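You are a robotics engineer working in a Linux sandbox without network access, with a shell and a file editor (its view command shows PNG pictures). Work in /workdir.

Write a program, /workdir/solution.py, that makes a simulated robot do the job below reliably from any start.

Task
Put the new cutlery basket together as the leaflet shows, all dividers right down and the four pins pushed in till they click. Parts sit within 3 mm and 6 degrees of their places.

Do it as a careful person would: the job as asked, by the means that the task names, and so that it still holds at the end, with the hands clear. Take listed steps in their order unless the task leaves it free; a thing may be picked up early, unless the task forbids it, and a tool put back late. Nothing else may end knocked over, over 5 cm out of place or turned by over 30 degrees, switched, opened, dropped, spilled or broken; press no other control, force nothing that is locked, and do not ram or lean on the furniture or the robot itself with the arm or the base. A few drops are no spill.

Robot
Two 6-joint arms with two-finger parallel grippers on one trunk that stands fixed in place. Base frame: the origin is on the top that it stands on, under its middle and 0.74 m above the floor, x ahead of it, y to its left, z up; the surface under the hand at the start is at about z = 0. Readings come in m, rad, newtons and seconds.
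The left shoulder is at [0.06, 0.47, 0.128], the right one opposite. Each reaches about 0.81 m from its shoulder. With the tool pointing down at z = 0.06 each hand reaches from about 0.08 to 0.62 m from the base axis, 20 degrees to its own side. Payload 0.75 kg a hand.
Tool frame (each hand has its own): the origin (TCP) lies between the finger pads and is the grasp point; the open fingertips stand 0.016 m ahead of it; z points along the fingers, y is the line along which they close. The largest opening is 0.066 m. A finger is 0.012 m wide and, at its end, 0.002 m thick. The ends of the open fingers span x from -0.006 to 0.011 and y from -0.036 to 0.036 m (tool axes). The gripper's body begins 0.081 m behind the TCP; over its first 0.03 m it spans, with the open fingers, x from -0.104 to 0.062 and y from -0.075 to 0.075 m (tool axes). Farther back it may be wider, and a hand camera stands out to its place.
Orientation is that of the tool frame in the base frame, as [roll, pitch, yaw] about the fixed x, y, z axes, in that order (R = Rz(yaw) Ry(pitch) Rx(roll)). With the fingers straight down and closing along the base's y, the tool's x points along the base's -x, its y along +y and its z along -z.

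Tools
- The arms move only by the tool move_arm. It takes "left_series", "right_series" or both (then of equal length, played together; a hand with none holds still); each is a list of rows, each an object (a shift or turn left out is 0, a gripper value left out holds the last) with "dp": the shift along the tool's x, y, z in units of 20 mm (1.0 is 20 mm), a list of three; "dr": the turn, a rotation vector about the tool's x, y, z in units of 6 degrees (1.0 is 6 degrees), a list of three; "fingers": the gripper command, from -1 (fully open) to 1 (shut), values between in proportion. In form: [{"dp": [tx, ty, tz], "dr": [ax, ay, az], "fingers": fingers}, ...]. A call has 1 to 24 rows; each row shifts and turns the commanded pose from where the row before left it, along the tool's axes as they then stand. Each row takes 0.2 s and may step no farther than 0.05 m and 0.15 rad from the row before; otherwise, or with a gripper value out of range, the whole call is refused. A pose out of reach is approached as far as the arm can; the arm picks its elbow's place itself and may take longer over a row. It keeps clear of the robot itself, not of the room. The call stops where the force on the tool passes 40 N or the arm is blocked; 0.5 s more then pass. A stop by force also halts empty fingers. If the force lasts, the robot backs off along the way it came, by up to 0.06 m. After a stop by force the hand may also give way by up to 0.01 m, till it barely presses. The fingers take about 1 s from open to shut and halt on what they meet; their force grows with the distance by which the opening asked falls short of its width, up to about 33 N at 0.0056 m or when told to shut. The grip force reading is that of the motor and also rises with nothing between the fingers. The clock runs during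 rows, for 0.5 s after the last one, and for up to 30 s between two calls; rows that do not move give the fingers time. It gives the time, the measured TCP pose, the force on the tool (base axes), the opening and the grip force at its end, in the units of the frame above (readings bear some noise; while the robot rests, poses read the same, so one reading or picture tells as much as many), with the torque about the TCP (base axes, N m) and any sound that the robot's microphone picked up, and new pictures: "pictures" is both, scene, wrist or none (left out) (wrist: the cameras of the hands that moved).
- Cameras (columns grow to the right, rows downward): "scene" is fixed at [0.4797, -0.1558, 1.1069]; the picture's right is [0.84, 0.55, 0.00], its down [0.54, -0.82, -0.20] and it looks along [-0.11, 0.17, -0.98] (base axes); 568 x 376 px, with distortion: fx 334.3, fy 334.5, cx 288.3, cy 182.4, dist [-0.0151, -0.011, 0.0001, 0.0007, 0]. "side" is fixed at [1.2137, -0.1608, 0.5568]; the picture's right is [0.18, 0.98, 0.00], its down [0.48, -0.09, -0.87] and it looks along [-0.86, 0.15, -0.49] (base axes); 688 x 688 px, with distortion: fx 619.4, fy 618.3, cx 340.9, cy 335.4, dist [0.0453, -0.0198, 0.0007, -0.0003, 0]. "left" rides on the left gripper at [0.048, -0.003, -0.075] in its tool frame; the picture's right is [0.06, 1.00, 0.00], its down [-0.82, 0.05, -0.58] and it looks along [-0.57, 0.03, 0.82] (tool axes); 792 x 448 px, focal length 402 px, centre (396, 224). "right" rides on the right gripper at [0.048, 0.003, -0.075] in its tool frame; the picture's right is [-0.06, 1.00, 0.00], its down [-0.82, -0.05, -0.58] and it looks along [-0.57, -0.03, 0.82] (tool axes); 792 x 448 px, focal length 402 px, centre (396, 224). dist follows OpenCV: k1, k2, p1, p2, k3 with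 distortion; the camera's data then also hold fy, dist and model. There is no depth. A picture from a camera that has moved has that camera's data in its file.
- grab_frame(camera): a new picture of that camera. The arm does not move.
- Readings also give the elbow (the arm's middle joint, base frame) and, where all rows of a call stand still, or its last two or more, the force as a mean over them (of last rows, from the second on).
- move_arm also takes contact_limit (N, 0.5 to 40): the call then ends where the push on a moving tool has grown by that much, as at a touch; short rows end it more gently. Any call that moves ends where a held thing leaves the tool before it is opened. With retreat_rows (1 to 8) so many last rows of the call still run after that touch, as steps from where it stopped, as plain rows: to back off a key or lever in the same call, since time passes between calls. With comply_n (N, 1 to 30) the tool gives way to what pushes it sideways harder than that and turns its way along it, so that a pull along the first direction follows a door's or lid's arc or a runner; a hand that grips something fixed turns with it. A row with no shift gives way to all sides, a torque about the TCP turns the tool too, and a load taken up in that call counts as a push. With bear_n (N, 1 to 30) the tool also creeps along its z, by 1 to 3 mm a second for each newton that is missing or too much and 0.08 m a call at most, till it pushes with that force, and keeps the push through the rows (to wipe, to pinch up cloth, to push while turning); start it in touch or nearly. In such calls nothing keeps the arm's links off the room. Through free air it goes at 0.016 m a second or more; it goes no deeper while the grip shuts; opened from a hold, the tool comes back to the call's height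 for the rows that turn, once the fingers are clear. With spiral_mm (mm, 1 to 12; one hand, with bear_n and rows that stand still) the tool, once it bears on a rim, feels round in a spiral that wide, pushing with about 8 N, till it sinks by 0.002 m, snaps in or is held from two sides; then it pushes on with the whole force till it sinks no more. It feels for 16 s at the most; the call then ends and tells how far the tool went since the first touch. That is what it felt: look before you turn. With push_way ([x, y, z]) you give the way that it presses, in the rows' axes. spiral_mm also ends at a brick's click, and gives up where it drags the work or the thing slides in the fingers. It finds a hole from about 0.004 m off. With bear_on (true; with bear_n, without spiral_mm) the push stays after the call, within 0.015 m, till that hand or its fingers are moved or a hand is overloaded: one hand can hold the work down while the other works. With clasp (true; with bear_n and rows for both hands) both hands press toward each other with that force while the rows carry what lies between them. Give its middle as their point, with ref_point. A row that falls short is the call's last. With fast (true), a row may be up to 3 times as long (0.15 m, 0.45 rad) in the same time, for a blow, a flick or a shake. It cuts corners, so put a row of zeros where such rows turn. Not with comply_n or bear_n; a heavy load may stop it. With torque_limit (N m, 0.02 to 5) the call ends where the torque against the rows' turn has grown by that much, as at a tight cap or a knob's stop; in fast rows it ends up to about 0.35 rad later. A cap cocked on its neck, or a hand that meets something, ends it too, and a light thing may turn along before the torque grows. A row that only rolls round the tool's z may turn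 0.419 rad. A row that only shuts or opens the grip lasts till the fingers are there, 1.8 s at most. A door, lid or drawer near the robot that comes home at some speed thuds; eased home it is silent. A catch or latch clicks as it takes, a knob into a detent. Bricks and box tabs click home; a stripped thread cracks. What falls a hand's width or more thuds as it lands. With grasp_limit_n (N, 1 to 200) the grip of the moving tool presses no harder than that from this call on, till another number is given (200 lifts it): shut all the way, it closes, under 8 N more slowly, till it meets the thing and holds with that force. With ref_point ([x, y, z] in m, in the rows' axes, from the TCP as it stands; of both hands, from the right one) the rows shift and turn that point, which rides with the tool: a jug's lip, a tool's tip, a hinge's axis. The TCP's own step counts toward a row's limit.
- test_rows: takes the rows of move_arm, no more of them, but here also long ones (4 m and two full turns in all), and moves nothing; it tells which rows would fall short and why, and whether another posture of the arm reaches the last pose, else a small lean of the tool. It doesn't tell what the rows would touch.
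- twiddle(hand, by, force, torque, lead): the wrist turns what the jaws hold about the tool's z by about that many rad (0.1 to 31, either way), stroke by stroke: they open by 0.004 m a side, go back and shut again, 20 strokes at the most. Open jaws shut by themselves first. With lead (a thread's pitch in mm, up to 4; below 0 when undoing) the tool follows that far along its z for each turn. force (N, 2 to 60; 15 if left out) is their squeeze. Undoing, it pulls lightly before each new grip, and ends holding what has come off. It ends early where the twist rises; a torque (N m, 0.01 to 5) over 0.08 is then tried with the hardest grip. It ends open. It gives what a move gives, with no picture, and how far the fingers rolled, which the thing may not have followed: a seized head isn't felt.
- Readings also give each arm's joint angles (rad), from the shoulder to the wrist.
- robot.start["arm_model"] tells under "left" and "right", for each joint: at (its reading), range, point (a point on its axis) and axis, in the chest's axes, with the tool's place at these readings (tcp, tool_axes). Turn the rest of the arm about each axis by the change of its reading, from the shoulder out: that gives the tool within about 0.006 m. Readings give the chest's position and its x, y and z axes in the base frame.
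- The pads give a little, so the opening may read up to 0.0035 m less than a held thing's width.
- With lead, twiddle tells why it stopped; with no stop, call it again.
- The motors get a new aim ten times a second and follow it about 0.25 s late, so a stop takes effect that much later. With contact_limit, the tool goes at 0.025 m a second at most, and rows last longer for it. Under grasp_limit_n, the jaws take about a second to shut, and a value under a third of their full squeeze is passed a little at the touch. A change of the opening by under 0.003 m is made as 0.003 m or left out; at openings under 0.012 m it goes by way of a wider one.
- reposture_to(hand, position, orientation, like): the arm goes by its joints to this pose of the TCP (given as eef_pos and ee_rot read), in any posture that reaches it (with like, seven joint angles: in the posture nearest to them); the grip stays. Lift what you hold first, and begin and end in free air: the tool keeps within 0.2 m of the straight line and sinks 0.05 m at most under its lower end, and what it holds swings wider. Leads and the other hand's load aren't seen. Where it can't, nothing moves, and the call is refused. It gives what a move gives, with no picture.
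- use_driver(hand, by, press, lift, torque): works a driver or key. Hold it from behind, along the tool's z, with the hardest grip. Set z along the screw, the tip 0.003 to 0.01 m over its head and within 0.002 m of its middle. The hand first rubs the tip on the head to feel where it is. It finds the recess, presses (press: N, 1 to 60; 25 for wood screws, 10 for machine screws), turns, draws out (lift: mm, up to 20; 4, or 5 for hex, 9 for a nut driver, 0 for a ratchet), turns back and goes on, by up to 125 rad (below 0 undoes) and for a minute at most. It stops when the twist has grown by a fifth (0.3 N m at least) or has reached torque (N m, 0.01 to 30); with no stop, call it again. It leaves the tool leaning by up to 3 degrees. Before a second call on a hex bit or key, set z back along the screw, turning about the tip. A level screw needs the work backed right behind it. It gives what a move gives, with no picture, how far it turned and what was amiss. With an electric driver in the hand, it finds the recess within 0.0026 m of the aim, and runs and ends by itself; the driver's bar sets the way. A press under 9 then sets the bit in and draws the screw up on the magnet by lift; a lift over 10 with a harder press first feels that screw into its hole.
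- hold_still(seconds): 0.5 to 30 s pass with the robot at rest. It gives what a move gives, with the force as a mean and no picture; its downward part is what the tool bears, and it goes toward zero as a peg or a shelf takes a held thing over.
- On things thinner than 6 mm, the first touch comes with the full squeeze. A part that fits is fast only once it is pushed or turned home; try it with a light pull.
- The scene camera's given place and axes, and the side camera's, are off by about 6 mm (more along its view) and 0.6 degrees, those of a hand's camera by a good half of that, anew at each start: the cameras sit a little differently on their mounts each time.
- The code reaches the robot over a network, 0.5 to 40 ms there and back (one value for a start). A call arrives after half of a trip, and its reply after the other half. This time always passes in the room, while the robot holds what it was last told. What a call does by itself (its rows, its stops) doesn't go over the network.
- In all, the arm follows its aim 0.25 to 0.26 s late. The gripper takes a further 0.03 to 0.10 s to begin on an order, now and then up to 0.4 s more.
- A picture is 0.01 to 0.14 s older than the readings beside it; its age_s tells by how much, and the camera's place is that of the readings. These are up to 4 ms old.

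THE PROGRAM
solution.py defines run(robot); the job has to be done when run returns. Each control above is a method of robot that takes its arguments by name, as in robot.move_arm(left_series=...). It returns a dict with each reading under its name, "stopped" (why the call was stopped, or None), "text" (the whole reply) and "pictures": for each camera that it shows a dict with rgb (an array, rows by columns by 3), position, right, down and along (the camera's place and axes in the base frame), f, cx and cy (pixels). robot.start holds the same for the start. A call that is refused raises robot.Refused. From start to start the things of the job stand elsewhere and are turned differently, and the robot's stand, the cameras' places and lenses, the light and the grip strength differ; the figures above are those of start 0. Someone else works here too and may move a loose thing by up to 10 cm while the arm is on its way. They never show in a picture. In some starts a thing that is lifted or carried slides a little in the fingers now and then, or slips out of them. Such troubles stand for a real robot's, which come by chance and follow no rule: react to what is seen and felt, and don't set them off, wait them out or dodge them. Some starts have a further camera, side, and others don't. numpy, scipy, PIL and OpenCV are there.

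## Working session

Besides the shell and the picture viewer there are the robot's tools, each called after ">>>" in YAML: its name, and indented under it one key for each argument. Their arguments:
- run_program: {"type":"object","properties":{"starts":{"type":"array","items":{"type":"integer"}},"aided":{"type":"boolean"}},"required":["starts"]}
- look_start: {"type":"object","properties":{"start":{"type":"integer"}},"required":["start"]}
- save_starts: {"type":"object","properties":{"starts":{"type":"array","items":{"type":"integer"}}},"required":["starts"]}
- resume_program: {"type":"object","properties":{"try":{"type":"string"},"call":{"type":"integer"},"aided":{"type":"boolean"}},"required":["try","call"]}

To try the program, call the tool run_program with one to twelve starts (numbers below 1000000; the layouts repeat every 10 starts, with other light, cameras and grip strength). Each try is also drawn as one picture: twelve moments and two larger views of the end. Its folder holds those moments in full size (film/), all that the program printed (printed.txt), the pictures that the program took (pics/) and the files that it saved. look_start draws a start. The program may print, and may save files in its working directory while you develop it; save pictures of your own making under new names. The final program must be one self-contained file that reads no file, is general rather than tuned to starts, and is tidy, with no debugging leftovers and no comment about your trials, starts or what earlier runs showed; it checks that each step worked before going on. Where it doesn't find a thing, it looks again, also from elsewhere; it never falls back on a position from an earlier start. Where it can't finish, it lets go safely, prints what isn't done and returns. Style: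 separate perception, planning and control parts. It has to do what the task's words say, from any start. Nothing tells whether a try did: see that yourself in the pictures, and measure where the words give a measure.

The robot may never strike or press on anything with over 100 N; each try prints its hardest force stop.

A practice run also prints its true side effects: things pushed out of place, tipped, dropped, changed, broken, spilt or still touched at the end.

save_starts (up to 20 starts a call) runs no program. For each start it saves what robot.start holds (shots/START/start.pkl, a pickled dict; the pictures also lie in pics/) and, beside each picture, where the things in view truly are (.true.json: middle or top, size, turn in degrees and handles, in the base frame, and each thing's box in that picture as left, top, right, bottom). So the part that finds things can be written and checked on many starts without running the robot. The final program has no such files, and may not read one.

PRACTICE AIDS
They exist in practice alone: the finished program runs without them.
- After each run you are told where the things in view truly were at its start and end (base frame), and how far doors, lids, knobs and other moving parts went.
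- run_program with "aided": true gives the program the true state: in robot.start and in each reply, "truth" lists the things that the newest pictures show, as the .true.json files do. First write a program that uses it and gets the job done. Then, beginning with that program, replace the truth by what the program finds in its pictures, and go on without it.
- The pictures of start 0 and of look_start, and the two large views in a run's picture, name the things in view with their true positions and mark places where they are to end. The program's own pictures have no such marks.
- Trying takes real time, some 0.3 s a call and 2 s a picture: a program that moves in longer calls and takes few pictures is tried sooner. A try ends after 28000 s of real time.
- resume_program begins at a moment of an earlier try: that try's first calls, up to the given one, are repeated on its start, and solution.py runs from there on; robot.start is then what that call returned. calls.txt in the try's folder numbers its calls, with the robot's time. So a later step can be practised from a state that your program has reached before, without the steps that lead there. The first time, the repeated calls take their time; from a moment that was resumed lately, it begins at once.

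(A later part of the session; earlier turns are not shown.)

```bash
cd /workdir && cat dev/src/26_search.py dev/src/30_plan.py
```

```text
class Plan:
    """A plan view of the table on a square grid, onto which pictures are projected height by height."""

    def __init__(self, centre, reach, step):
        self.step = step
        line = np.arange(-reach, reach + 1, step)
        self.places = np.stack(np.meshgrid(centre[0] + line, centre[1] + line), axis=-1)

    def layer(self, views, maps, height):
        """The mean of the views' maps where they show a height; nearer views count more, the unseen is 0."""
        points = np.dstack([self.places, np.full(self.places.shape[:2], height)])
        total, weights = 0, 1e-7
        for view, image in zip(views, maps):
            seen = carry(inv(view.frame), points)
            weight = view.shows(seen) * (view.focus / np.linalg.norm(seen, axis=2)) ** 2
            total, weights = total + weight * view.sample(image, view.pixels(seen)), weights + weight
        return (total / weights).astype(np.float32)

    def match(self, views, cues, turns):
        """For each cell the best score of a template and the turn that gives it.

        cues: for each cue its map in every view, its points in the template and the weight that they share.
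        """
        size = len(self.places)
        pad = int(max(np.hypot(*points[:, :2].T).max() for _, points, _ in cues) / self.step) + 2
        spots, layers = np.vstack([points[:, :2] for _, points, _ in cues]), []
        for maps, points, weight in cues:
            heights = {z: np.pad(self.layer(views, maps, z) * np.float32(weight / len(points)), pad)
                       for z in np.unique(points[:, 2])}
            layers += [heights[z] for z in points[:, 2]]
        best, best_turn = np.full((size, size), -np.inf, np.float32), np.zeros((size, size))
        for turn in turns:
            cells = np.round(spots @ rot(turn * Z)[:2, :2].T / self.step).astype(int) + pad
            score = sum(layer[row:row + size, column:column + size] for (column, row), layer in zip(cells, layers))
            best_turn[score > best] = turn
            best = np.maximum(best, score)
        return best, best_turn

    def peaks(self, views, cues, turns, count=1, apart=0):
        """The best places of a template, as (score, pose on the table); apart spans the room that each takes."""
        score, turn = self.match(views, cues, turns)
        found = []
        for _ in range(count):
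            cell = np.unravel_index(score.argmax(), score.shape)
            frame = pose(np.r_[self.places[cell], 0], turn[cell] * Z)
            found.append((float(score[cell]), frame))
            score[(np.abs((self.places - self.places[cell]) @ frame[:2, :2]) < apart).all(-1)] = -np.inf
        return found


def circle(radius, heights, count=8):
    angles = np.arange(count) * 2 * np.pi / count
    return np.array([(radius * np.cos(a), radius * np.sin(a), z) for a in angles for z in heights])


def rectangle(x, y, heights, count=7):
    line = np.linspace(-1, 1, count)
    return np.vstack([block((-x, x), y * line, heights), block(x * line, (-y, y), heights)])


def find_basket(views):
    """The basket's rough pose: a grey patch of its size on the wooden board. None if there is none."""
    board = [cv2.blur(2 * np.max([colour_share(view.rgb, colour) for colour in ("wood", *TINTS)], axis=0) - 1, (3, 3))
             for view in views]
    cues = [(board, block(np.linspace(-125, 125, 6), np.linspace(-95, 95, 5), [BOARD_TOP + 30]), -0.25),
            (board, rectangle(128, 98, [BOARD_TOP + WALL_TOP]), -0.25), (board, rectangle(160, 128, [BOARD_TOP]), 0.5)]
    _, frame = Plan((400, 0), 560, 10).peaks(views, cues, np.arange(0, 180, 6) * DEG)[0]
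    turns = heading(frame[:, 0]) + np.arange(-8, 9, 2) * DEG
    score, frame = Plan(frame[:2, 3], 240, 3).peaks(views, cues, turns)[0]
    note("basket", round(score, 2))  # DEV
    return raised(frame, BOARD_TOP) if score > 0.45 else None


def find_leaflet(views, basket):
    """The pose of the leaflet, a bright printed sheet that faces a long side of the basket, or None."""
    paper, ink = [], []
    for view in views:
        grey = np.log(view.rgb.mean(2) + 10)
        warmth = (view.rgb[..., 0] - view.rgb[..., 2]) / (view.rgb.sum(2) + 25)
        cream = ramp(warmth, 0.005, 0.03) * ramp(warmth, 0.11, 0.07)
        paper.append(cv2.GaussianBlur(0.5 * cream + np.clip(grey - np.median(grey), -0.3, 0.5), (0, 0), 1))
        ink.append(cv2.blur(ramp(cv2.morphologyEx(grey, cv2.MORPH_BLACKHAT, np.ones((25, 25), np.uint8)), 0.3, 0.8),
                            (9, 9)))

    def sheet(margin):
        edge = rectangle(LEAFLET.half[0] + margin, LEAFLET.half[2] / 2 + margin, [0], 9)
        return np.round(carry(LEAFLET_LEAN, edge[:, [0, 2, 1]] + LEAFLET.half[2] / 2 * Z))

    cues = [(paper, sheet(-8), 1), (paper, sheet(12), -0.8), (ink, sheet(-60), 0.6), (ink, sheet(-10), -0.3)]
    trials = []
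    for side in (0, np.pi):
        facing = basket @ pose(turn=side * Z)
        turns = heading(facing[:, 0]) + np.arange(-36, 37, 4) * DEG
        trials += Plan(carry(facing, 330 * Y), 440, 8).peaks(views, cues, turns)
    frame = max(trials, key=lambda trial: trial[0])[1]
    score, frame = Plan(frame[:2, 3], 300, 3).peaks(views, cues, heading(frame[:, 0]) + np.arange(-5, 6) * DEG)[0]
    note("leaflet", round(score, 2), [round(t[0], 2) for t in trials])  # DEV
    return frame @ LEAFLET_LEAN if score > 0.25 else None


def find_posts(view):
    """Likely poses of upright posts in a near view: a dark bore in a bright, even ring. The likeliest first."""
    eye, rays = view.frame[:3, 3], view.rays(view.spots()) @ view.frame[:3, :3].T
    rays = rays[rays[:, 2] < -0.35]
    tops = eye + rays * (BOARD_TOP / 2 + 2 * POST.half[2] - eye[2]) / rays[:, 2:]
    if not len(tops):
        return []
    bore, ring, beyond = (view.sample(view.rgb.min(2), view.pixels(carry(inv(view.frame), tops[:, None] + circle(r, [0], 12))))
                          for r in (2.5, 6.8, 12))
    scores = (2 * ring.min(1) - bore.mean(1) - np.median(beyond, axis=1)) / (ring.max(1) + 20)
    scores[(ring.min(1) < 0.7 * ring.max(1)) | (np.linalg.norm(tops - eye, axis=1) > 450)] = 0
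    note("posts", [(round(float(scores[k]), 2), where(pose(tops[k]))) for k in np.argsort(-scores)[:6] if scores[k] > 0.45])  # DEV
    return [pose(tops[k] - POST.half[2] * Z) for k in np.argsort(-scores)[:12] if scores[k] > 0.45]


def find_standing(shape, view, centre, reach, count):
    """Likely poses of parts of one kind that stand on the board, the likeliest first."""
    turns, apart, step = np.arange(0, 180, 1.5) * DEG, (2 * shape.half[0], 22), 3
    if shape is POST:
        return find_posts(view) if view.hand else []
    if shape is PIN:
        template = [(circle(6, (78, 86)), 0.6), (block([0], [0], (45, 55, 65)), 0.4), (circle(18, [82]), -0.5)]
        turns, apart, step = [0], 16, 2
    elif shape is RIM:
        template, apart = [(rectangle(*CORNERS[0], (12, 19), 11), 1), (rectangle(*CORNERS[0] - 16, [15]), -0.5)], 100
    else:
        line = np.linspace(-0.95, 0.95, 12) * shape.half[0]
        template = [(block(line, [0], (15, 32, 49)), 1), (block(line, (-12, 12), [49]), -0.5),
                    (block((shape.half[0] + 10) * np.array([-1, 1]), [0], [40]), -0.2)]
    maps = [colour_share(view.rgb, shape.colour)]
    cues = [(maps, points + BOARD_TOP * Z, weight) for points, weight in template]
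    found = Plan(centre, reach + np.hypot(*shape.half[:2]) + 20, step).peaks([view], cues, turns, count, apart)
    note(shape.name, [(round(s, 2), where(f)) for s, f in found if s > 0.2])  # DEV
    return [raised(frame, BOARD_TOP + shape.half[2]) for score, frame in found if score > 0.2]
# ======================================================================================
# Planning: grips, routes and viewpoints, all in true joint angles
# ======================================================================================

def leaning(yaw, tilt):
    """The tool's axes with the fingers pointing down and leaning by tilt toward the heading yaw."""
    return rot(yaw * Z) @ rot(-tilt * Y) @ np.diag([-1.0, 1, -1])


class Handling:
    """How one kind of part is gripped and seated.

    seats: its poses in the basket's frame; holds: (cost, pose of the tool in the part's frame);
    spots: where its top may be pressed; width and opening: of the fingers;
    entry: the way from first engagement down to the seat;
    short: how far above the seat it is let go, to be pressed home until it clicks;
    slack: how far its underside may be off, along and about its axes (mm, degrees), when it goes in.
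    """

    def __init__(self, shape, seats, holds, spots, width, opening, entry, slack, short=0):
        self.shape, self.seats, self.holds = shape, seats, holds
        self.spots = [np.r_[spot, shape.half[2]] for spot in spots]
        self.width, self.opening, self.entry, self.short = width, opening, entry, short
        self.slack = np.array(slack) * np.repeat([1, DEG], 3)
        self.turns = [pose(turn=angle * DEG * Z) for angle in range(0, 360, 15 if shape.is_round else 180)]
        self.foot = pose(-shape.half[2] * Z)


def holds(places, tilts):
    """Ways to hold a part from rows of cost, grasp point and heading; leaning costs extra."""
    return [(cost + (tilt / 35) ** 2, pose(point, leaning(yaw * DEG, tilt * DEG)))
            for cost, point, yaw in places for tilt in tilts]


def corner_seats(height):
    return [pose((*corner, height)) for corner in CORNERS]


STEPS = [
    Handling(LONG, [pose((0, y, FLOOR_TOP + 25)) for y in LONG_SLOTS],
             holds([(abs(x) / 30, (x, 0, 19), 0) for x in (-45, -20, 20, 45)], range(-10, 51, 10)),
             spots=[(-98, 0), (98, 0)], width=4, opening=26, entry=55, slack=(1.2, 0.8, 4, 2, 0.9, 0.3)),
    Handling(SHORT, [pose((x, 0, FLOOR_TOP + 25), np.pi / 2 * Z) for x in SHORT_SLOTS],
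             holds([(0, (x, 0, 19), 0) for x in (-26, 26)], range(-10, 51, 10)),
             spots=[(-76, 0), (76, 0)], width=4, opening=26, entry=55, slack=(1.0, 0.8, 4, 2, 1.0, 0.4)),
    Handling(POST, corner_seats(75), holds([(0, (0, 0, 19), 0)], range(0, 51, 10)),
             spots=[(0, 0)], width=18, opening=40, entry=10, slack=(0.6, 0.6, 4, 1.5, 1.5, 30)),
    Handling(RIM, [pose(104 * Z)],
             holds([(0, (0, 105, 11), yaw) for yaw in (0, 180)] + [(1, (135, 0, 11), yaw) for yaw in (90, 270)],
                   range(0, 41, 10)),
             spots=CORNERS, width=6, opening=28, entry=6, slack=(0.7, 0.7, 4, 0.7, 0.6, 0.25)),
    Handling(PIN, corner_seats(82), holds([(0, (0, 0, 39), 0)], range(0, 81, 10)),
             spots=[(0, 0)], width=20, opening=40, entry=76, slack=(0.9, 0.9, 4, 1.2, 1.2, 30), short=52),
]
HANDLING = {handling.shape.name: handling for handling in STEPS}
APPROACH = 55


def hand_spheres(gap):
    """Rows of middle and radius that cover the gripper and its camera, in the tool's frame."""
    rows = [(0, y, -100, 24) for y in (-55, -28, 0, 28, 55)] + [(x, 0, -100, 25) for x in (-80, -45)]
    rows += [(48, 0, -92, 24), (48, 0, -120, 26), (0, 0, -135, 36), (0, 0, -170, 34)]
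    for back in (1, 5, 10, 16, 24, 34, 46, 61, 78):
        radius = 1 + 0.21 * back
        for x in np.linspace(radius - 5 - 0.16 * back, 6 + 0.2 * back - radius, 3 if back < 16 else 2):
            rows += [(x, side * (gap / 2 + radius), FINGERTIP - back, radius) for side in (-1, 1)]
    return np.array(rows, float)


# Spheres on the upper arm as (along, forward, aside, radius), and on the forearm as (along, aside, radius).
UPPER_ARM = np.array([(along, 0, aside, 12) for along in range(20, 261, 20) for aside in (-14, 14)]
                     + [(300, forward, aside, 33) for forward in (5, 60) for aside in (-38, 0, 38)], float)
FOREARM = np.array([(45, -30, 28), (45, 30, 28), (90, 0, 28), (125, 0, 26), (160, 0, 28), (200, 0, 42), (235, 0, 38),
                    (270, 0, 32), (300, 0, 36)], float)


def arm_spheres(link, q, hand):
    """Rows of middle and radius that cover the upper arm, the forearm and the given hand, in this order."""
    tool, points, axes = link.forward(q)
    along = rot(-np.arctan2(link.CRANK, link.UPPER) * axes[1]) @ unit(points[2] - points[1])
    upper = points[1] + UPPER_ARM[:, :3] @ np.array([along, np.cross(axes[1], along), axes[1]])
    fore = points[2] + FOREARM[:, :2] @ np.array([unit(points[4] - points[2]), axes[1]])
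    return np.c_[np.vstack([upper, fore, carry(tool, hand[:, :3])]), np.r_[UPPER_ARM[:, 3], FOREARM[:, 2], hand[:, 3]]]


def sphere_gaps(spheres, others):
    return (cdist(spheres[:, :3], others[:, :3]) - others[:, 3]).min(1) - spheres[:, 3]


class Room:
    """One arm, with what it holds, among the things that it has to keep clear of."""
    MARGIN, ARM_MARGIN = 18, 25

    def __init__(self, belief, fixtures, leaflet_margin, hand, gap=None, leave_out=None, other_arm=None):
        self.link, self.other_arm = belief.links[hand], other_arm
        parts = [part for part in belief.parts if part.parent != hand and part is not leave_out]
        self.solids = Solids(fixtures + [(part, belief.pose(part)) for part in parts]
                             + [(Part(PIN_HOLDER), belief.pose(part)) for part in belief.parts
                                if part.shape is PIN and part.parent is None])
        is_leaflet = np.array([part.shape is LEAFLET for part in self.solids.owners])[self.solids.owner]
        self.margins = leaflet_margin * is_leaflet[:, None]
        self.hand = hand_spheres(belief.gap[hand] if gap is None else gap)
        load = belief.held(hand)
        if load is not None and load is not leave_out:
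            points = carry(belief.relative(load, hand)[0], load.shape.points[::len(load.shape.points) // 90 + 1])
            self.hand = np.vstack([self.hand, np.c_[points, np.zeros(len(points))]])

    def usable(self, q):
        """Whether a posture keeps away from the joints' ends and from a straight elbow or wrist."""
        return (q is not None and q[2] > 0.55 and q[4] > 0.35
                and np.all(q > self.link.limits[:, 0] + 0.15) and np.all(q < self.link.limits[:, 1] - 0.15))

    def spheres(self, q):
        return arm_spheres(self.link, q, self.hand)

    def gaps(self, spheres):
        """How far each sphere keeps from the things, the board, its own upper arm and the other arm."""
        gaps = np.minimum((self.solids.distances(spheres[:, :3]) - self.margins).min(0), spheres[:, 2] - BOARD_TOP)
        gaps -= spheres[:, 3]
        hand, own = slice(-len(self.hand), None), np.vstack([spheres[:len(UPPER_ARM)], np.r_[self.link.shoulder - 60 * Z, 70]])
        gaps[hand] = np.minimum(gaps[hand], sphere_gaps(spheres[hand], own) - 2 * self.ARM_MARGIN)
        if self.other_arm is not None:
            gaps = np.minimum(gaps, sphere_gaps(spheres, self.other_arm) - self.ARM_MARGIN)
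        return gaps

    def effort(self, tools):
        """How awkward it is for the arm to take these poses of the tool; infinite if it cannot."""
        postures = [self.link.inverse(tool) for tool in tools]
        if not all(self.usable(q) for q in postures):
            return np.inf
        clearance = min(self.gaps(self.spheres(q)).min() for q in postures)
        if clearance < 1:
            return np.inf
        q = postures[0]
        return 3 / clearance + 0.8 * q[3] ** 2 + 0.05 * q[5] ** 2 + 0.15 / (q[2] - 0.45) + 0.15 / (q[4] - 0.25)

    def steps(self, corners):
        """Postures along straight lines in the joints' space, about 25 mm of the tool's way apart."""
        path = [corners[0]]
        for a, b in zip(corners, corners[1:]):
            way = max(np.linalg.norm((self.link.jacobian(q, self.link.forward(q)[0][:3, 3]) @ (b - a)).reshape(2, 3), axis=1)
                      @ (1, 150) for q in (a, (a + b) / 2, b))
            path += list(np.linspace(a, b, int(way / 25) + 2)[1:])
        return path

    def route(self, start, goal):
        """A clear way between two postures, or None. Near its ends it may pass as close as they do."""
        ends = [(spheres[:, :3], self.gaps(spheres)) for spheres in map(self.spheres, (start, goal))]

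        def clear(q):
            spheres = self.spheres(q)
            needed = np.min([gaps - 1 + margin / 90 * np.linalg.norm(spheres[:, :3] - places, axis=1)
                             for places, gaps in ends], axis=0)
            wanted = np.where(np.arange(len(spheres)) < len(UPPER_ARM), margin / 3, margin)
            return np.all(self.gaps(spheres) >= np.minimum(needed, wanted))

        def detours():
            yield []
            for lift in (0.1, 0.2, 0.35, 0.55):
                for up in (np.array([0, -1, 0, 0, 0, 0]), np.array([0, -0.6, -1, 0, 1, 0])):
                    yield from ([(start + goal) / 2 + lift * up], [start + lift * up], [goal + lift * up],
                                [start + lift * up, goal + lift * up])
            rng = np.random.default_rng(0)
            for _ in range(250):
                yield list(np.array([start, goal]) + rng.normal((0, -0.3, -0.1, 0, 0, 0), 0.3, (2, 6)))

        for margin, vias in itertools.product((self.MARGIN, self.MARGIN / 2), detours()):
            if all(self.usable(q) and clear(q) for q in vias):
                path = self.steps([start, *vias, goal])
                if all(clear(q) for q in path[1:-1:3] + path[2:-1:3] + path[3:-1:3]):
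                    return path[1:]
        return None


class Planner:
    """Chooses hands, grips and viewpoints from what the filter holds."""

    def __init__(self, belief):
        self.belief, self.basket = belief, None
        self.fixtures, self.leaflet_margin = [(Part(TRUNK), np.eye(4))], 14

    def set_leaflet(self, frame):
        if frame is not None:
            self.fixtures = self.fixtures[:1] + [(Part(LEAFLET), frame)]

    def excess(self, part, seat):
        """How far the highest and the lowest corner of a part stand above where a seat would have them."""
        frame = self.belief.relative(part, self.basket)[0]
        heights = frame[2, 3] - seat[2, 3] + block(*[(-half, half) for half in part.shape.half[:2]], [0]) @ frame[2, :3]
        return heights.max(), heights.min()

    def height(self, part, seat):
        return np.mean(self.excess(part, seat))

    def occupant(self, handling, seat):
        """The part that stands in a seat, right down or not, or None."""
        for part in self.belief.of_shape(handling.shape):
            frame = self.belief.relative(part, self.basket)[0]
            if (part.parent is self.basket and np.hypot(*(frame - seat)[:2, 3]) < 6
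                    and self.excess(part, seat)[1] < handling.entry - 2):
                return part
        return None

    def in_open(self, points):
        """Which points lie neither in the basket nor behind the leaflet."""
        is_open = (np.abs(carry(inv(self.belief.pose(self.basket)), points)[:, :2]) > CORNERS[0]).any(1)
        for _, leaflet in self.fixtures[1:]:
            x, y, _ = carry(inv(leaflet), points).T
            is_open &= (np.abs(x) > LEAFLET.half[0] + 30) | (y < -20)
        return is_open

    def is_vacant(self, shape, frame):
        """Whether a loose part could be at a pose without cutting into anything."""
        solids = Solids(self.fixtures + [(part, self.belief.pose(part)) for part in self.belief.parts])
        return self.in_open(frame[None, :3, 3])[0] and solids.distances(carry(frame, shape.points[::5])).min() > 0

    def room(self, hand, **options):
        return Room(self.belief, self.fixtures, self.leaflet_margin, hand, **options)

    def body(self, hand, postures=None):
        """The spheres of an arm and its load, as it stands or in all of the given postures."""
        room = self.room(hand)
        return np.vstack([room.spheres(q) for q in postures or [self.belief.angles(hand)]])

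    def rest(self, hand):
        """A posture straight ahead of the shoulder, high above the table."""
        link = self.belief.links[hand]
        return link.inverse(pose(link.shoulder + (300, 0, 230), leaning(0, 15 * DEG)))

    @staticmethod
    def best_turn(room, handling, frame, hold, lift):
        """The effort and the turn with which a part that lies at frame is best held like this."""
        efforts = [room.effort([tool, raised(tool, lift), tool @ pose(-APPROACH * Z)])
                   for tool in (frame @ turn @ hold for turn in handling.turns)]
        return min(efforts), handling.turns[int(np.argmin(efforts))]

    def seat_turn(self, hand, part, seat, hold):
        handling = HANDLING[part.shape.name]
        room = self.room(hand, gap=handling.width + 12, leave_out=part)
        frame = raised(self.belief.pose(self.basket) @ seat, handling.short)
        return self.best_turn(room, handling, frame, hold, handling.entry - handling.short + 25)

    def grip_turn(self, hand, part, hold):
        handling = HANDLING[part.shape.name]
        room = self.room(hand, gap=handling.opening, leave_out=part)
        return self.best_turn(room, handling, self.belief.pose(part), hold, self.lift(part))

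    def lift(self, part):
        """How far a part has to rise before it is free."""
        return HANDLING[part.shape.name].entry + 15 if part.parent is self.basket else 60

    def transfers(self, parts, seats):
        """For each seat the best (cost, part, hand, hold, seat) with which one of the parts gets there, or None."""
        best = [None] * len(seats)
        for hand, (cost, hold) in itertools.product(HANDS, HANDLING[parts[0].shape.name].holds):
            seating = [self.seat_turn(hand, parts[0], seat, hold)[0] for seat in seats]
            for part in parts if np.isfinite(seating).any() else []:
                gripping, turn = self.grip_turn(hand, part, hold)
                for k, total in enumerate(cost + gripping + np.array(seating)):
                    if total < (best[k][0] if best[k] else np.inf):
                        best[k] = total, part, hand, turn @ hold, seats[k]
        return best

    def next_transfer(self, loose, movable, seats):
        """Serves the most awkward seat first. One that no loose part can reach is served from another seat."""
        direct = self.transfers(loose, seats)
        beyond = [seat for seat, transfer in zip(seats, direct) if transfer is None]
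        relays = self.transfers(movable, beyond) if beyond and movable else []
        options = list(filter(None, relays)) or list(filter(None, direct))
        if not options:
            raise Trouble(f"no arm can bring a {loose[0].shape.name} to its place")
        return max(options, key=lambda transfer: transfer[0])[1:]

    def pressing(self, part, spot, height):
        """The hand and the pose of its tool with which the shut fingertips bear on a spot, coming from a height."""
        options = []
        for hand, tilt in itertools.product(HANDS, range(0, 51, 10)):
            room = self.room(hand, gap=0, leave_out=part)
            for yaw in range(0, 360, 15):
                turn = leaning(yaw * DEG, tilt * DEG)
                tool = pose(spot - turn @ (FINGER_WIDTH / 2 * (tilt > 0), 0, FINGERTIP), turn)
                options.append((room.effort([tool, raised(tool, height + APPROACH)]) + (tilt / 25) ** 2, hand, tool))
        effort, hand, tool = min(options, key=lambda option: option[0])
        if effort == np.inf:
            raise Trouble(f"no arm can press a {part.shape.name} down")
        return hand, tool

    def viewpoints(self, hand, points, other_arm, across=None, distance=220, elevation=50):
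        """Postures from which a hand's camera sees some points well, as (cost, posture), the best first.

        across: a level direction that is best seen from the side.
        """
        room, now = self.room(hand, other_arm=other_arm), self.belief.angles(hand)
        eye, middle, found = self.belief.relative((hand, "eye"), hand)[0], points.mean(0), []
        line_of_sight = eye[:3, :3] @ unit(np.array([0, -0.3, 1]))
        squint = np.arctan2(-line_of_sight[0], line_of_sight[2])
        postures = [now]
        for yaw, rise, far in itertools.product(range(0, 360, 15), (30, 45, 60, 75), (180, 240, 310, 400, 500)):
            turn = leaning(yaw * DEG, (90 - rise) * DEG - squint)
            postures.append(room.link.inverse(pose(middle - turn @ (far * line_of_sight + eye[:3, 3]), turn)))
        for q in filter(room.usable, postures):
            if room.gaps(room.spheres(q)).min() < room.MARGIN:
                continue
            camera = room.link.forward(q)[0] @ eye
            seen, rays = carry(inv(camera), points), points - camera[:3, 3]
            aside, below = np.abs(seen[:, 0]) / np.maximum(seen[:, 2], 1), seen[:, 1] / np.maximum(seen[:, 2], 1)
            inside = (aside < 0.9) & (below > -0.53) & (below < np.where(aside < 0.25, 0.4, -0.17))
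            sight = camera[:3, 3] + np.linspace(0.2, 0.9, 12)[:, None, None] * rays
            open_air = sphere_gaps(np.c_[sight.reshape(-1, 3), np.zeros(12 * len(rays))], other_arm) > 4
            visible = inside & open_air.reshape(12, -1).all(0) & (room.solids.cast(camera[:3, 3], rays)[0] > 0.9)
            way = middle - camera[:3, 3]
            cost = (4 * (1 - visible.mean()) + 1.5 * abs(np.log(np.linalg.norm(way) / distance))
                    + abs(np.arcsin(-unit(way)[2]) / DEG - elevation) / 40 + 0.3 * q[3] ** 2
                    + 0.15 * np.linalg.norm(q - now) + 0.3 * (q is not now))
            if across is not None:
                cost += 1.2 * (unit(way[:2]) @ unit(across[:2])) ** 2
            if visible.mean() > 0.3:
                found.append((cost, q))
        return sorted(found, key=lambda entry: entry[0])
```

```bash
cd /workdir && cat dev/src/40_control.py dev/src/45_scout.py
```

```text
# ======================================================================================
# Control: soft joints with friction, driven through the rows of move_arm
# ======================================================================================

class Arm:
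    """Moves one arm to true joint angles, leading each joint by what its sag and friction take."""
    STIFFNESS = np.array([45, 265, 230, 10, 40, 10])
    SAG = np.array([0, 3.0, 2.6, 0, 0, 0]) * 1e-3
    SCATTER = np.array([2.0, 2.5, 2.5, 1.5, 2.0, 1.5]) * 1e-3
    FULL_OPENING = 66

    def __init__(self, robot, belief, hand):
        self.robot, self.belief, self.hand, self.link = robot, belief, hand, belief.links[hand]
        self.centre, self.band = np.zeros(6), np.array([4, 12, 8, 3.5, 4.5, 4.5]) * 1e-3
        self.command, self.clicks = None, 0

    def call(self, tool, **arguments):
        """Uses one of the robot's tools. After a stop the robot's command is no longer known."""
        try:
            reply = tool(**arguments)
        except self.robot.Refused as refusal:
            self.command = None
            raise Trouble(f"the {self.hand} arm refused: {refusal}") from refusal
        self.belief.read(reply)
        self.clicks += any(sound in str(reply.get("heard")) for sound in ("snap", "click"))
        if reply["stopped"] or "out of reach" in reply["text"]:
            self.command = None
            raise Trouble(f"the {self.hand} arm was stopped: {reply['stopped'] or 'out of reach'}")
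        if "arm leant on" in reply["text"]:
            raise Brushed(f"the {self.hand} arm brushed against something")

    def neutral(self, q):
        """The command under which the joints would stand at q if they had no friction."""
        reading = q - self.belief.joint_errors(self.hand, q - self.belief.joint_errors(self.hand, q)[0])[0]
        return reading - self.SAG * self.link.weight_torques(reading) + self.centre

    def lead(self):
        return self.command - self.neutral(self.belief.angles(self.hand))

    def take_over(self):
        """Gives the arm a known command, a little above where it stands, unless it has one."""
        if self.command is None:
            now = self.belief.angles(self.hand)
            self.command = self.neutral(now - (0, 0.04, 0, 0, 0, 0))
            tool = self.link.forward(self.command)[0]
            with contextlib.suppress(Trouble):
                self.call(self.robot.reposture_to, hand=self.hand, position=(tool[:3, 3] / 1000).tolist(),
                          orientation=Rotation.from_matrix(tool[:3, :3]).as_euler("xyz").tolist(),
                          like=np.insert(now, 2, 0).tolist())
        if self.command is None:
            self.command = self.belief.q[self.hand]

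    def send(self, commands, pause=1):
        """Sends commands for the joints as rows."""
        rows, tool = [], self.link.forward(self.command)[0]
        for before, command in zip([self.command, *commands], commands):
            way = np.linalg.norm(log(inv(tool) @ self.link.forward(command)[0]).reshape(2, 3), axis=1)
            for q in np.linspace(before, command, int((way / (40, 0.13)).max()) + 2)[1:]:
                after = self.link.forward(q)[0]
                step, tool = log(inv(tool) @ after), after
                rows.append({"dp": (step[:3] / 20).tolist(), "dr": (step[3:] / (6 * DEG)).tolist()})
        rows += [{"dp": [0, 0, 0]}] * pause
        self.command = commands[-1]
        for first in range(0, len(rows), 24):
            self.call(self.robot.move_arm, **{self.hand + "_series": rows[first:first + 24]})

    def follow(self, path, free=True):
        """Goes through postures. In free air, it learns the sag and the friction from where it ends."""
        self.take_over()
        q, lead = self.belief.angles(self.hand), np.clip(self.lead(), -1.3 * self.band, 1.3 * self.band)
        way, commands = np.zeros(6), []
        for goal in path:
            moves = np.abs(goal - q) > 0.0007
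            way, q = np.where(moves, np.sign(goal - q), way), np.where(moves, goal, q)
            commands.append(self.neutral(q) + np.where(way, way * self.band, lead))
        before = self.belief.q[self.hand]  # DEV
        self.send(commands)
        SERVO.append((self.hand, free, before, self.belief.q[self.hand], self.command, way, self.centre, self.band, q - self.belief.angles(self.hand)))  # DEV
        if free:
            miss = np.clip(self.lead() - way * self.band, -0.008, 0.008) * np.abs(way)
            self.centre = np.clip(self.centre + 0.35 * miss, -0.025, 0.025)
            self.band = np.clip(self.band + 0.15 * way * miss, 0.001, 0.02)

    def slide(self, tool, free=True):
        """Goes to a pose of the tool along a straight line."""
        self.take_over()
        start = self.belief.pose(self.hand)
        motion = log(inv(start) @ tool)
        shares = np.linspace(0, 1, int(np.linalg.norm(motion[:3]) / 8 + np.linalg.norm(motion[3:]) / 0.05) + 2)[1:]
        path = [self.link.inverse(start @ pose(*(share * motion).reshape(2, 3))) for share in shares]
        if any(q is None for q in path):
            raise Trouble(f"the {self.hand} arm does not reach far enough")
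        self.follow(path, free)

    def error(self, tool, focus, slack):
        """How far a frame that rides with the tool is from where a pose of the tool would put it, in slacks."""
        return log(inv(self.belief.pose(self.hand) @ focus) @ tool @ focus) / slack

    def settle(self, tool, focus, slack, tries=8):
        """Works off the error in small steps, each with those joints that promise the least; gives what is left."""
        for _ in range(tries):
            error, q = self.error(tool, focus, slack), self.belief.angles(self.hand)
            if np.linalg.norm(error) < 0.8:
                break
            frame = self.belief.pose(self.hand) @ focus
            slopes = np.kron(np.eye(2), frame[:3, :3].T) @ self.link.jacobian(q, frame[:3, 3]) / slack[:, None]
            options = []
            for joints in itertools.product((0, 1), repeat=6):
                used = slopes * joints
                step = np.linalg.solve(used.T @ used + np.eye(6) / 0.08 ** 2, used.T @ error)
                options.append((np.sum((error - used @ step) ** 2) + 0.5 * np.sum((used * self.SCATTER) ** 2), step))
            step = min(options, key=lambda option: option[0])[1]
            if np.abs(step).max() < 0.001:
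                break
            self.follow([q + step])
        note("   settle", _, self.error(tool, focus, slack))  # DEV
        return np.linalg.norm(self.error(tool, focus, slack))

    def push(self, tool, force):
        """Aims at a pose of the tool and, beyond it, at a force (N, base axes) on the fingertips."""
        self.take_over()
        q = self.link.inverse(tool)
        torques = force @ self.link.jacobian(q, carry(tool, FINGERTIP * Z))[:3] / 1000
        lead = torques / self.STIFFNESS + np.tanh(torques / self.STIFFNESS / 0.004) * self.band
        self.send(list(np.linspace(self.command, self.neutral(q) + lead, 3)[1:]), pause=2)

    def fingers(self, opening):
        """Opens or shuts the fingers. They do so even where the robot gives up its command for the arm."""
        with contextlib.suppress(Trouble):
            self.call(self.robot.move_arm, **{self.hand + "_series": [{"fingers": 1 - 2 * opening / self.FULL_OPENING}]})

    def grips(self, width):
        """Whether the fingers stand as they do on a thing of that width."""
        return max(width - 4.5, 1) < self.belief.gap[self.hand] < width + 2.5


class Crew:
    """Moves both arms along planned routes, each clear of the other."""

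    def __init__(self, robot, belief, planner):
        self.belief, self.planner = belief, planner
        self.arms = {hand: Arm(robot, belief, hand) for hand in HANDS}

    def move(self, hand, goal):
        """Takes an arm to a posture, round the other arm."""
        if np.abs(goal - self.belief.angles(hand)).max() < 0.01:
            return
        self.arms[hand].take_over()
        path = self.planner.room(hand, other_arm=self.planner.body(OTHER[hand])).route(self.belief.angles(hand), goal)
        if path is None:
            raise Trouble(f"there is no clear way for the {hand} arm")
        note("  move", hand, len(path), where(self.belief.links[hand].forward(goal)[0]))  # DEV
        self.arms[hand].follow(path)

    def rest(self, hand):
        """Draws an arm back and up, then swings it away from the work."""
        rest = self.planner.rest(hand)
        with contextlib.suppress(Trouble):
            self.move(hand, np.r_[self.belief.angles(hand)[0], rest[1:]])
        self.move(hand, rest)

    def go(self, hand, *tools):
        """Takes the tool to the first pose, with the other arm out of the way of all."""
        room, postures = self.planner.room(hand), [self.belief.links[hand].inverse(tool) for tool in tools]
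        if any(q is None for q in postures):
            raise Trouble(f"the {hand} arm does not reach far enough")
        sweep = self.planner.body(hand, room.steps([self.belief.angles(hand), *postures])[1:])
        if sphere_gaps(sweep, self.planner.body(OTHER[hand])).min() < Room.ARM_MARGIN + 10:
            self.move(OTHER[hand], self.planner.rest(OTHER[hand]))
        self.move(hand, postures[0])

    def watch(self, hands, points, onward=(), **wishes):
        """Aims the camera of one of the hands at some points; gives that hand, or None.

        onward: postures that the other arm is going to take.
        """
        options = []
        for hand in hands:
            other = self.planner.body(OTHER[hand], [self.belief.angles(OTHER[hand]), *onward])
            options += [(cost, hand, q) for cost, q in self.planner.viewpoints(hand, points, other, **wishes)[:3]]
        for cost, hand, q in sorted(options, key=lambda option: option[0]):
            note("  watch", hand, round(cost, 1))  # DEV
            with contextlib.suppress(Trouble):
                self.move(hand, q)
                return hand
        return None
# ======================================================================================
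# The job
# ======================================================================================

class Scout:
    """Takes pictures from suitable places, to find the kit and to keep the filter up to date."""
    RANGE = 480
    VIEWPOINTS = ((280, 65), (200, 45), (240, 75), (310, 45))  # distance and elevation

    def __init__(self, robot, belief, planner, crew):
        self.robot, self.belief, self.planner, self.crew = robot, belief, planner, crew
        self.tracker, self.scene_shift = Tracker(belief), np.eye(4)

    def view(self, camera):
        view = View(self.robot.grab_frame(camera=camera)["pictures"][camera], camera if camera in HANDS else None)
        if camera == "scene":
            view.frame = self.scene_shift @ view.frame
        view.mask_arms(self.belief)
        return view

    def see(self, part, hands, wider=None, axes=None):
        """Updates the filter from new pictures and tells whether they show a part, if need be in a wider range."""
        basket, views = self.planner.basket, [self.view(hand) for hand in hands if hand]
        found = self.tracker.track(views, basket)
        if wider is not None and max(found[part], default=0) <= Tracker.SEEN:
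            found[part] = [self.tracker.refit(view, part, wider, axes) or 0 for view in views]
        shares = [share for other in found if basket in (other, other.parent) for share in found[other]]
        basket.is_checked = max(shares, default=1) > 0.35
        part.is_checked = max(found[part], default=0) > Tracker.SEEN
        seen(self, views, part, found)  # DEV
        return part.is_checked

    def inspect(self, part):
        """Looks for a part from several places near where it should be; tells whether it is there."""
        for distance, elevation in self.VIEWPOINTS[:3]:
            hand = self.crew.watch(HANDS, self.belief.corners(part), distance=distance, elevation=elevation)
            if hand and self.see(part, [hand], spread(12, 6)):
                return True
        return False

    def overview(self):
        """The basket's rough pose and the leaflet's, from the scene camera or else with all the others."""
        views = []
        for cameras in (["scene"], self.robot.start["pictures"]):
            views += [self.view(camera) for camera in cameras]
            basket = find_basket(views)
            leaflet = None if basket is None else find_leaflet(views, basket)
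            if leaflet is not None:
                break
        if basket is None:
            raise Trouble("the basket was not found")
        return basket, leaflet

    def lock_on(self, hand):
        """Ties a hand's camera to the basket."""
        basket = self.planner.basket
        for distance, elevation in self.VIEWPOINTS:
            floor = carry(self.belief.pose(basket), rectangle(100, 70, [FLOOR_TOP + 2], 2))
            if (self.crew.watch([hand], floor, distance=distance + 30, elevation=elevation + 5)
                    and self.tracker.lock_on(self.view(hand), basket)):
                return
        raise Trouble(f"the {hand} camera does not make out the basket")

    def survey(self):
        """Finds the basket and the leaflet."""
        for hand in HANDS:
            self.crew.rest(hand)
        rough, leaflet = self.overview()
        self.planner.set_leaflet(leaflet)
        sigma = spread((15, 15, 0.5), (0.1, 0.1, 3))
        if self.planner.basket is None:
            self.planner.basket = self.belief.add_part(BASKET, rough, sigma)
        else:
            if abs(log(inv(rough) @ self.belief.pose(self.planner.basket))[5]) > np.pi / 2:
                rough = rough @ pose(turn=np.pi * Z)
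            self.belief.reset(self.planner.basket, None, rough, sigma)
        self.planner.basket.is_checked = False
        for hand in HANDS:
            self.lock_on(hand)
            self.crew.move(hand, self.planner.rest(hand))
        shift = pose(self.belief.pose(self.planner.basket)[:3, 3] - rough[:3, 3])
        self.scene_shift = shift @ self.scene_shift
        self.planner.set_leaflet(None if leaflet is None else shift @ leaflet)

    def missing(self):
        return [step.shape for step in STEPS if len(self.belief.of_shape(step.shape)) < len(step.seats)]

    def add_found(self, view):
        """Adds the missing parts that a view shows. Those from the distant scene camera remain to be checked."""
        for shape in self.missing():
            for frame in find_standing(shape, view, self.belief.pose(self.planner.basket)[:3, 3], self.RANGE, 6):
                if shape in self.missing() and self.planner.is_vacant(shape, frame):
                    part = self.belief.add_part(shape, frame, spread((8, 8, 6 if shape is POST else 0.5), (0.3, 0.3, 2)))
                    part.is_checked = bool(view.hand) and (self.tracker.fit(view, part) or 0) > Tracker.SURE
                    note(" add", shape.name, where(self.belief.pose(part)), part.is_checked)  # DEV
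                    if view.hand and not part.is_checked:
                        self.belief.remove_part(part)

    def find(self, near):
        """Looks for the missing parts: where the scene camera suggests them, then ever farther from a point."""
        basket, doubts = self.planner.basket, collections.Counter()
        self.add_found(self.view("scene"))
        line = np.arange(-self.RANGE, self.RANGE + 1, 40)
        unseen = carry(self.belief.pose(basket), block(line, line[np.abs(line) < 280], [40]))
        unseen = unseen[self.planner.in_open(unseen)]
        for _ in range(25):
            part = next((part for part in self.belief.parts if not part.is_checked and part is not basket), None)
            if part is not None:
                points = self.belief.corners(part)
            elif self.missing() and len(unseen):
                unseen = unseen[np.argsort(np.linalg.norm(unseen - near, axis=1))]
                close = np.linalg.norm(unseen - unseen[0], axis=1) < 70
                points, unseen = unseen[close], unseen[~close]
            else:
                break
            distance, elevation = self.VIEWPOINTS[doubts[part]]
            hand = self.crew.watch(HANDS, points, distance=distance, elevation=elevation)
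            if hand:
                view = self.view(hand)
                self.tracker.track([view], basket)
                seen(self, [view], part or basket, LAST["found"])  # DEV
                self.add_found(view)
                local = carry(inv(view.frame), unseen)
                unseen = unseen[~view.shows(local) | (local[:, 2] > 350)]
            if part is not None and not part.is_checked:
                doubts[part] += 1
                if doubts[part] == 2:
                    self.belief.remove_part(part)
```

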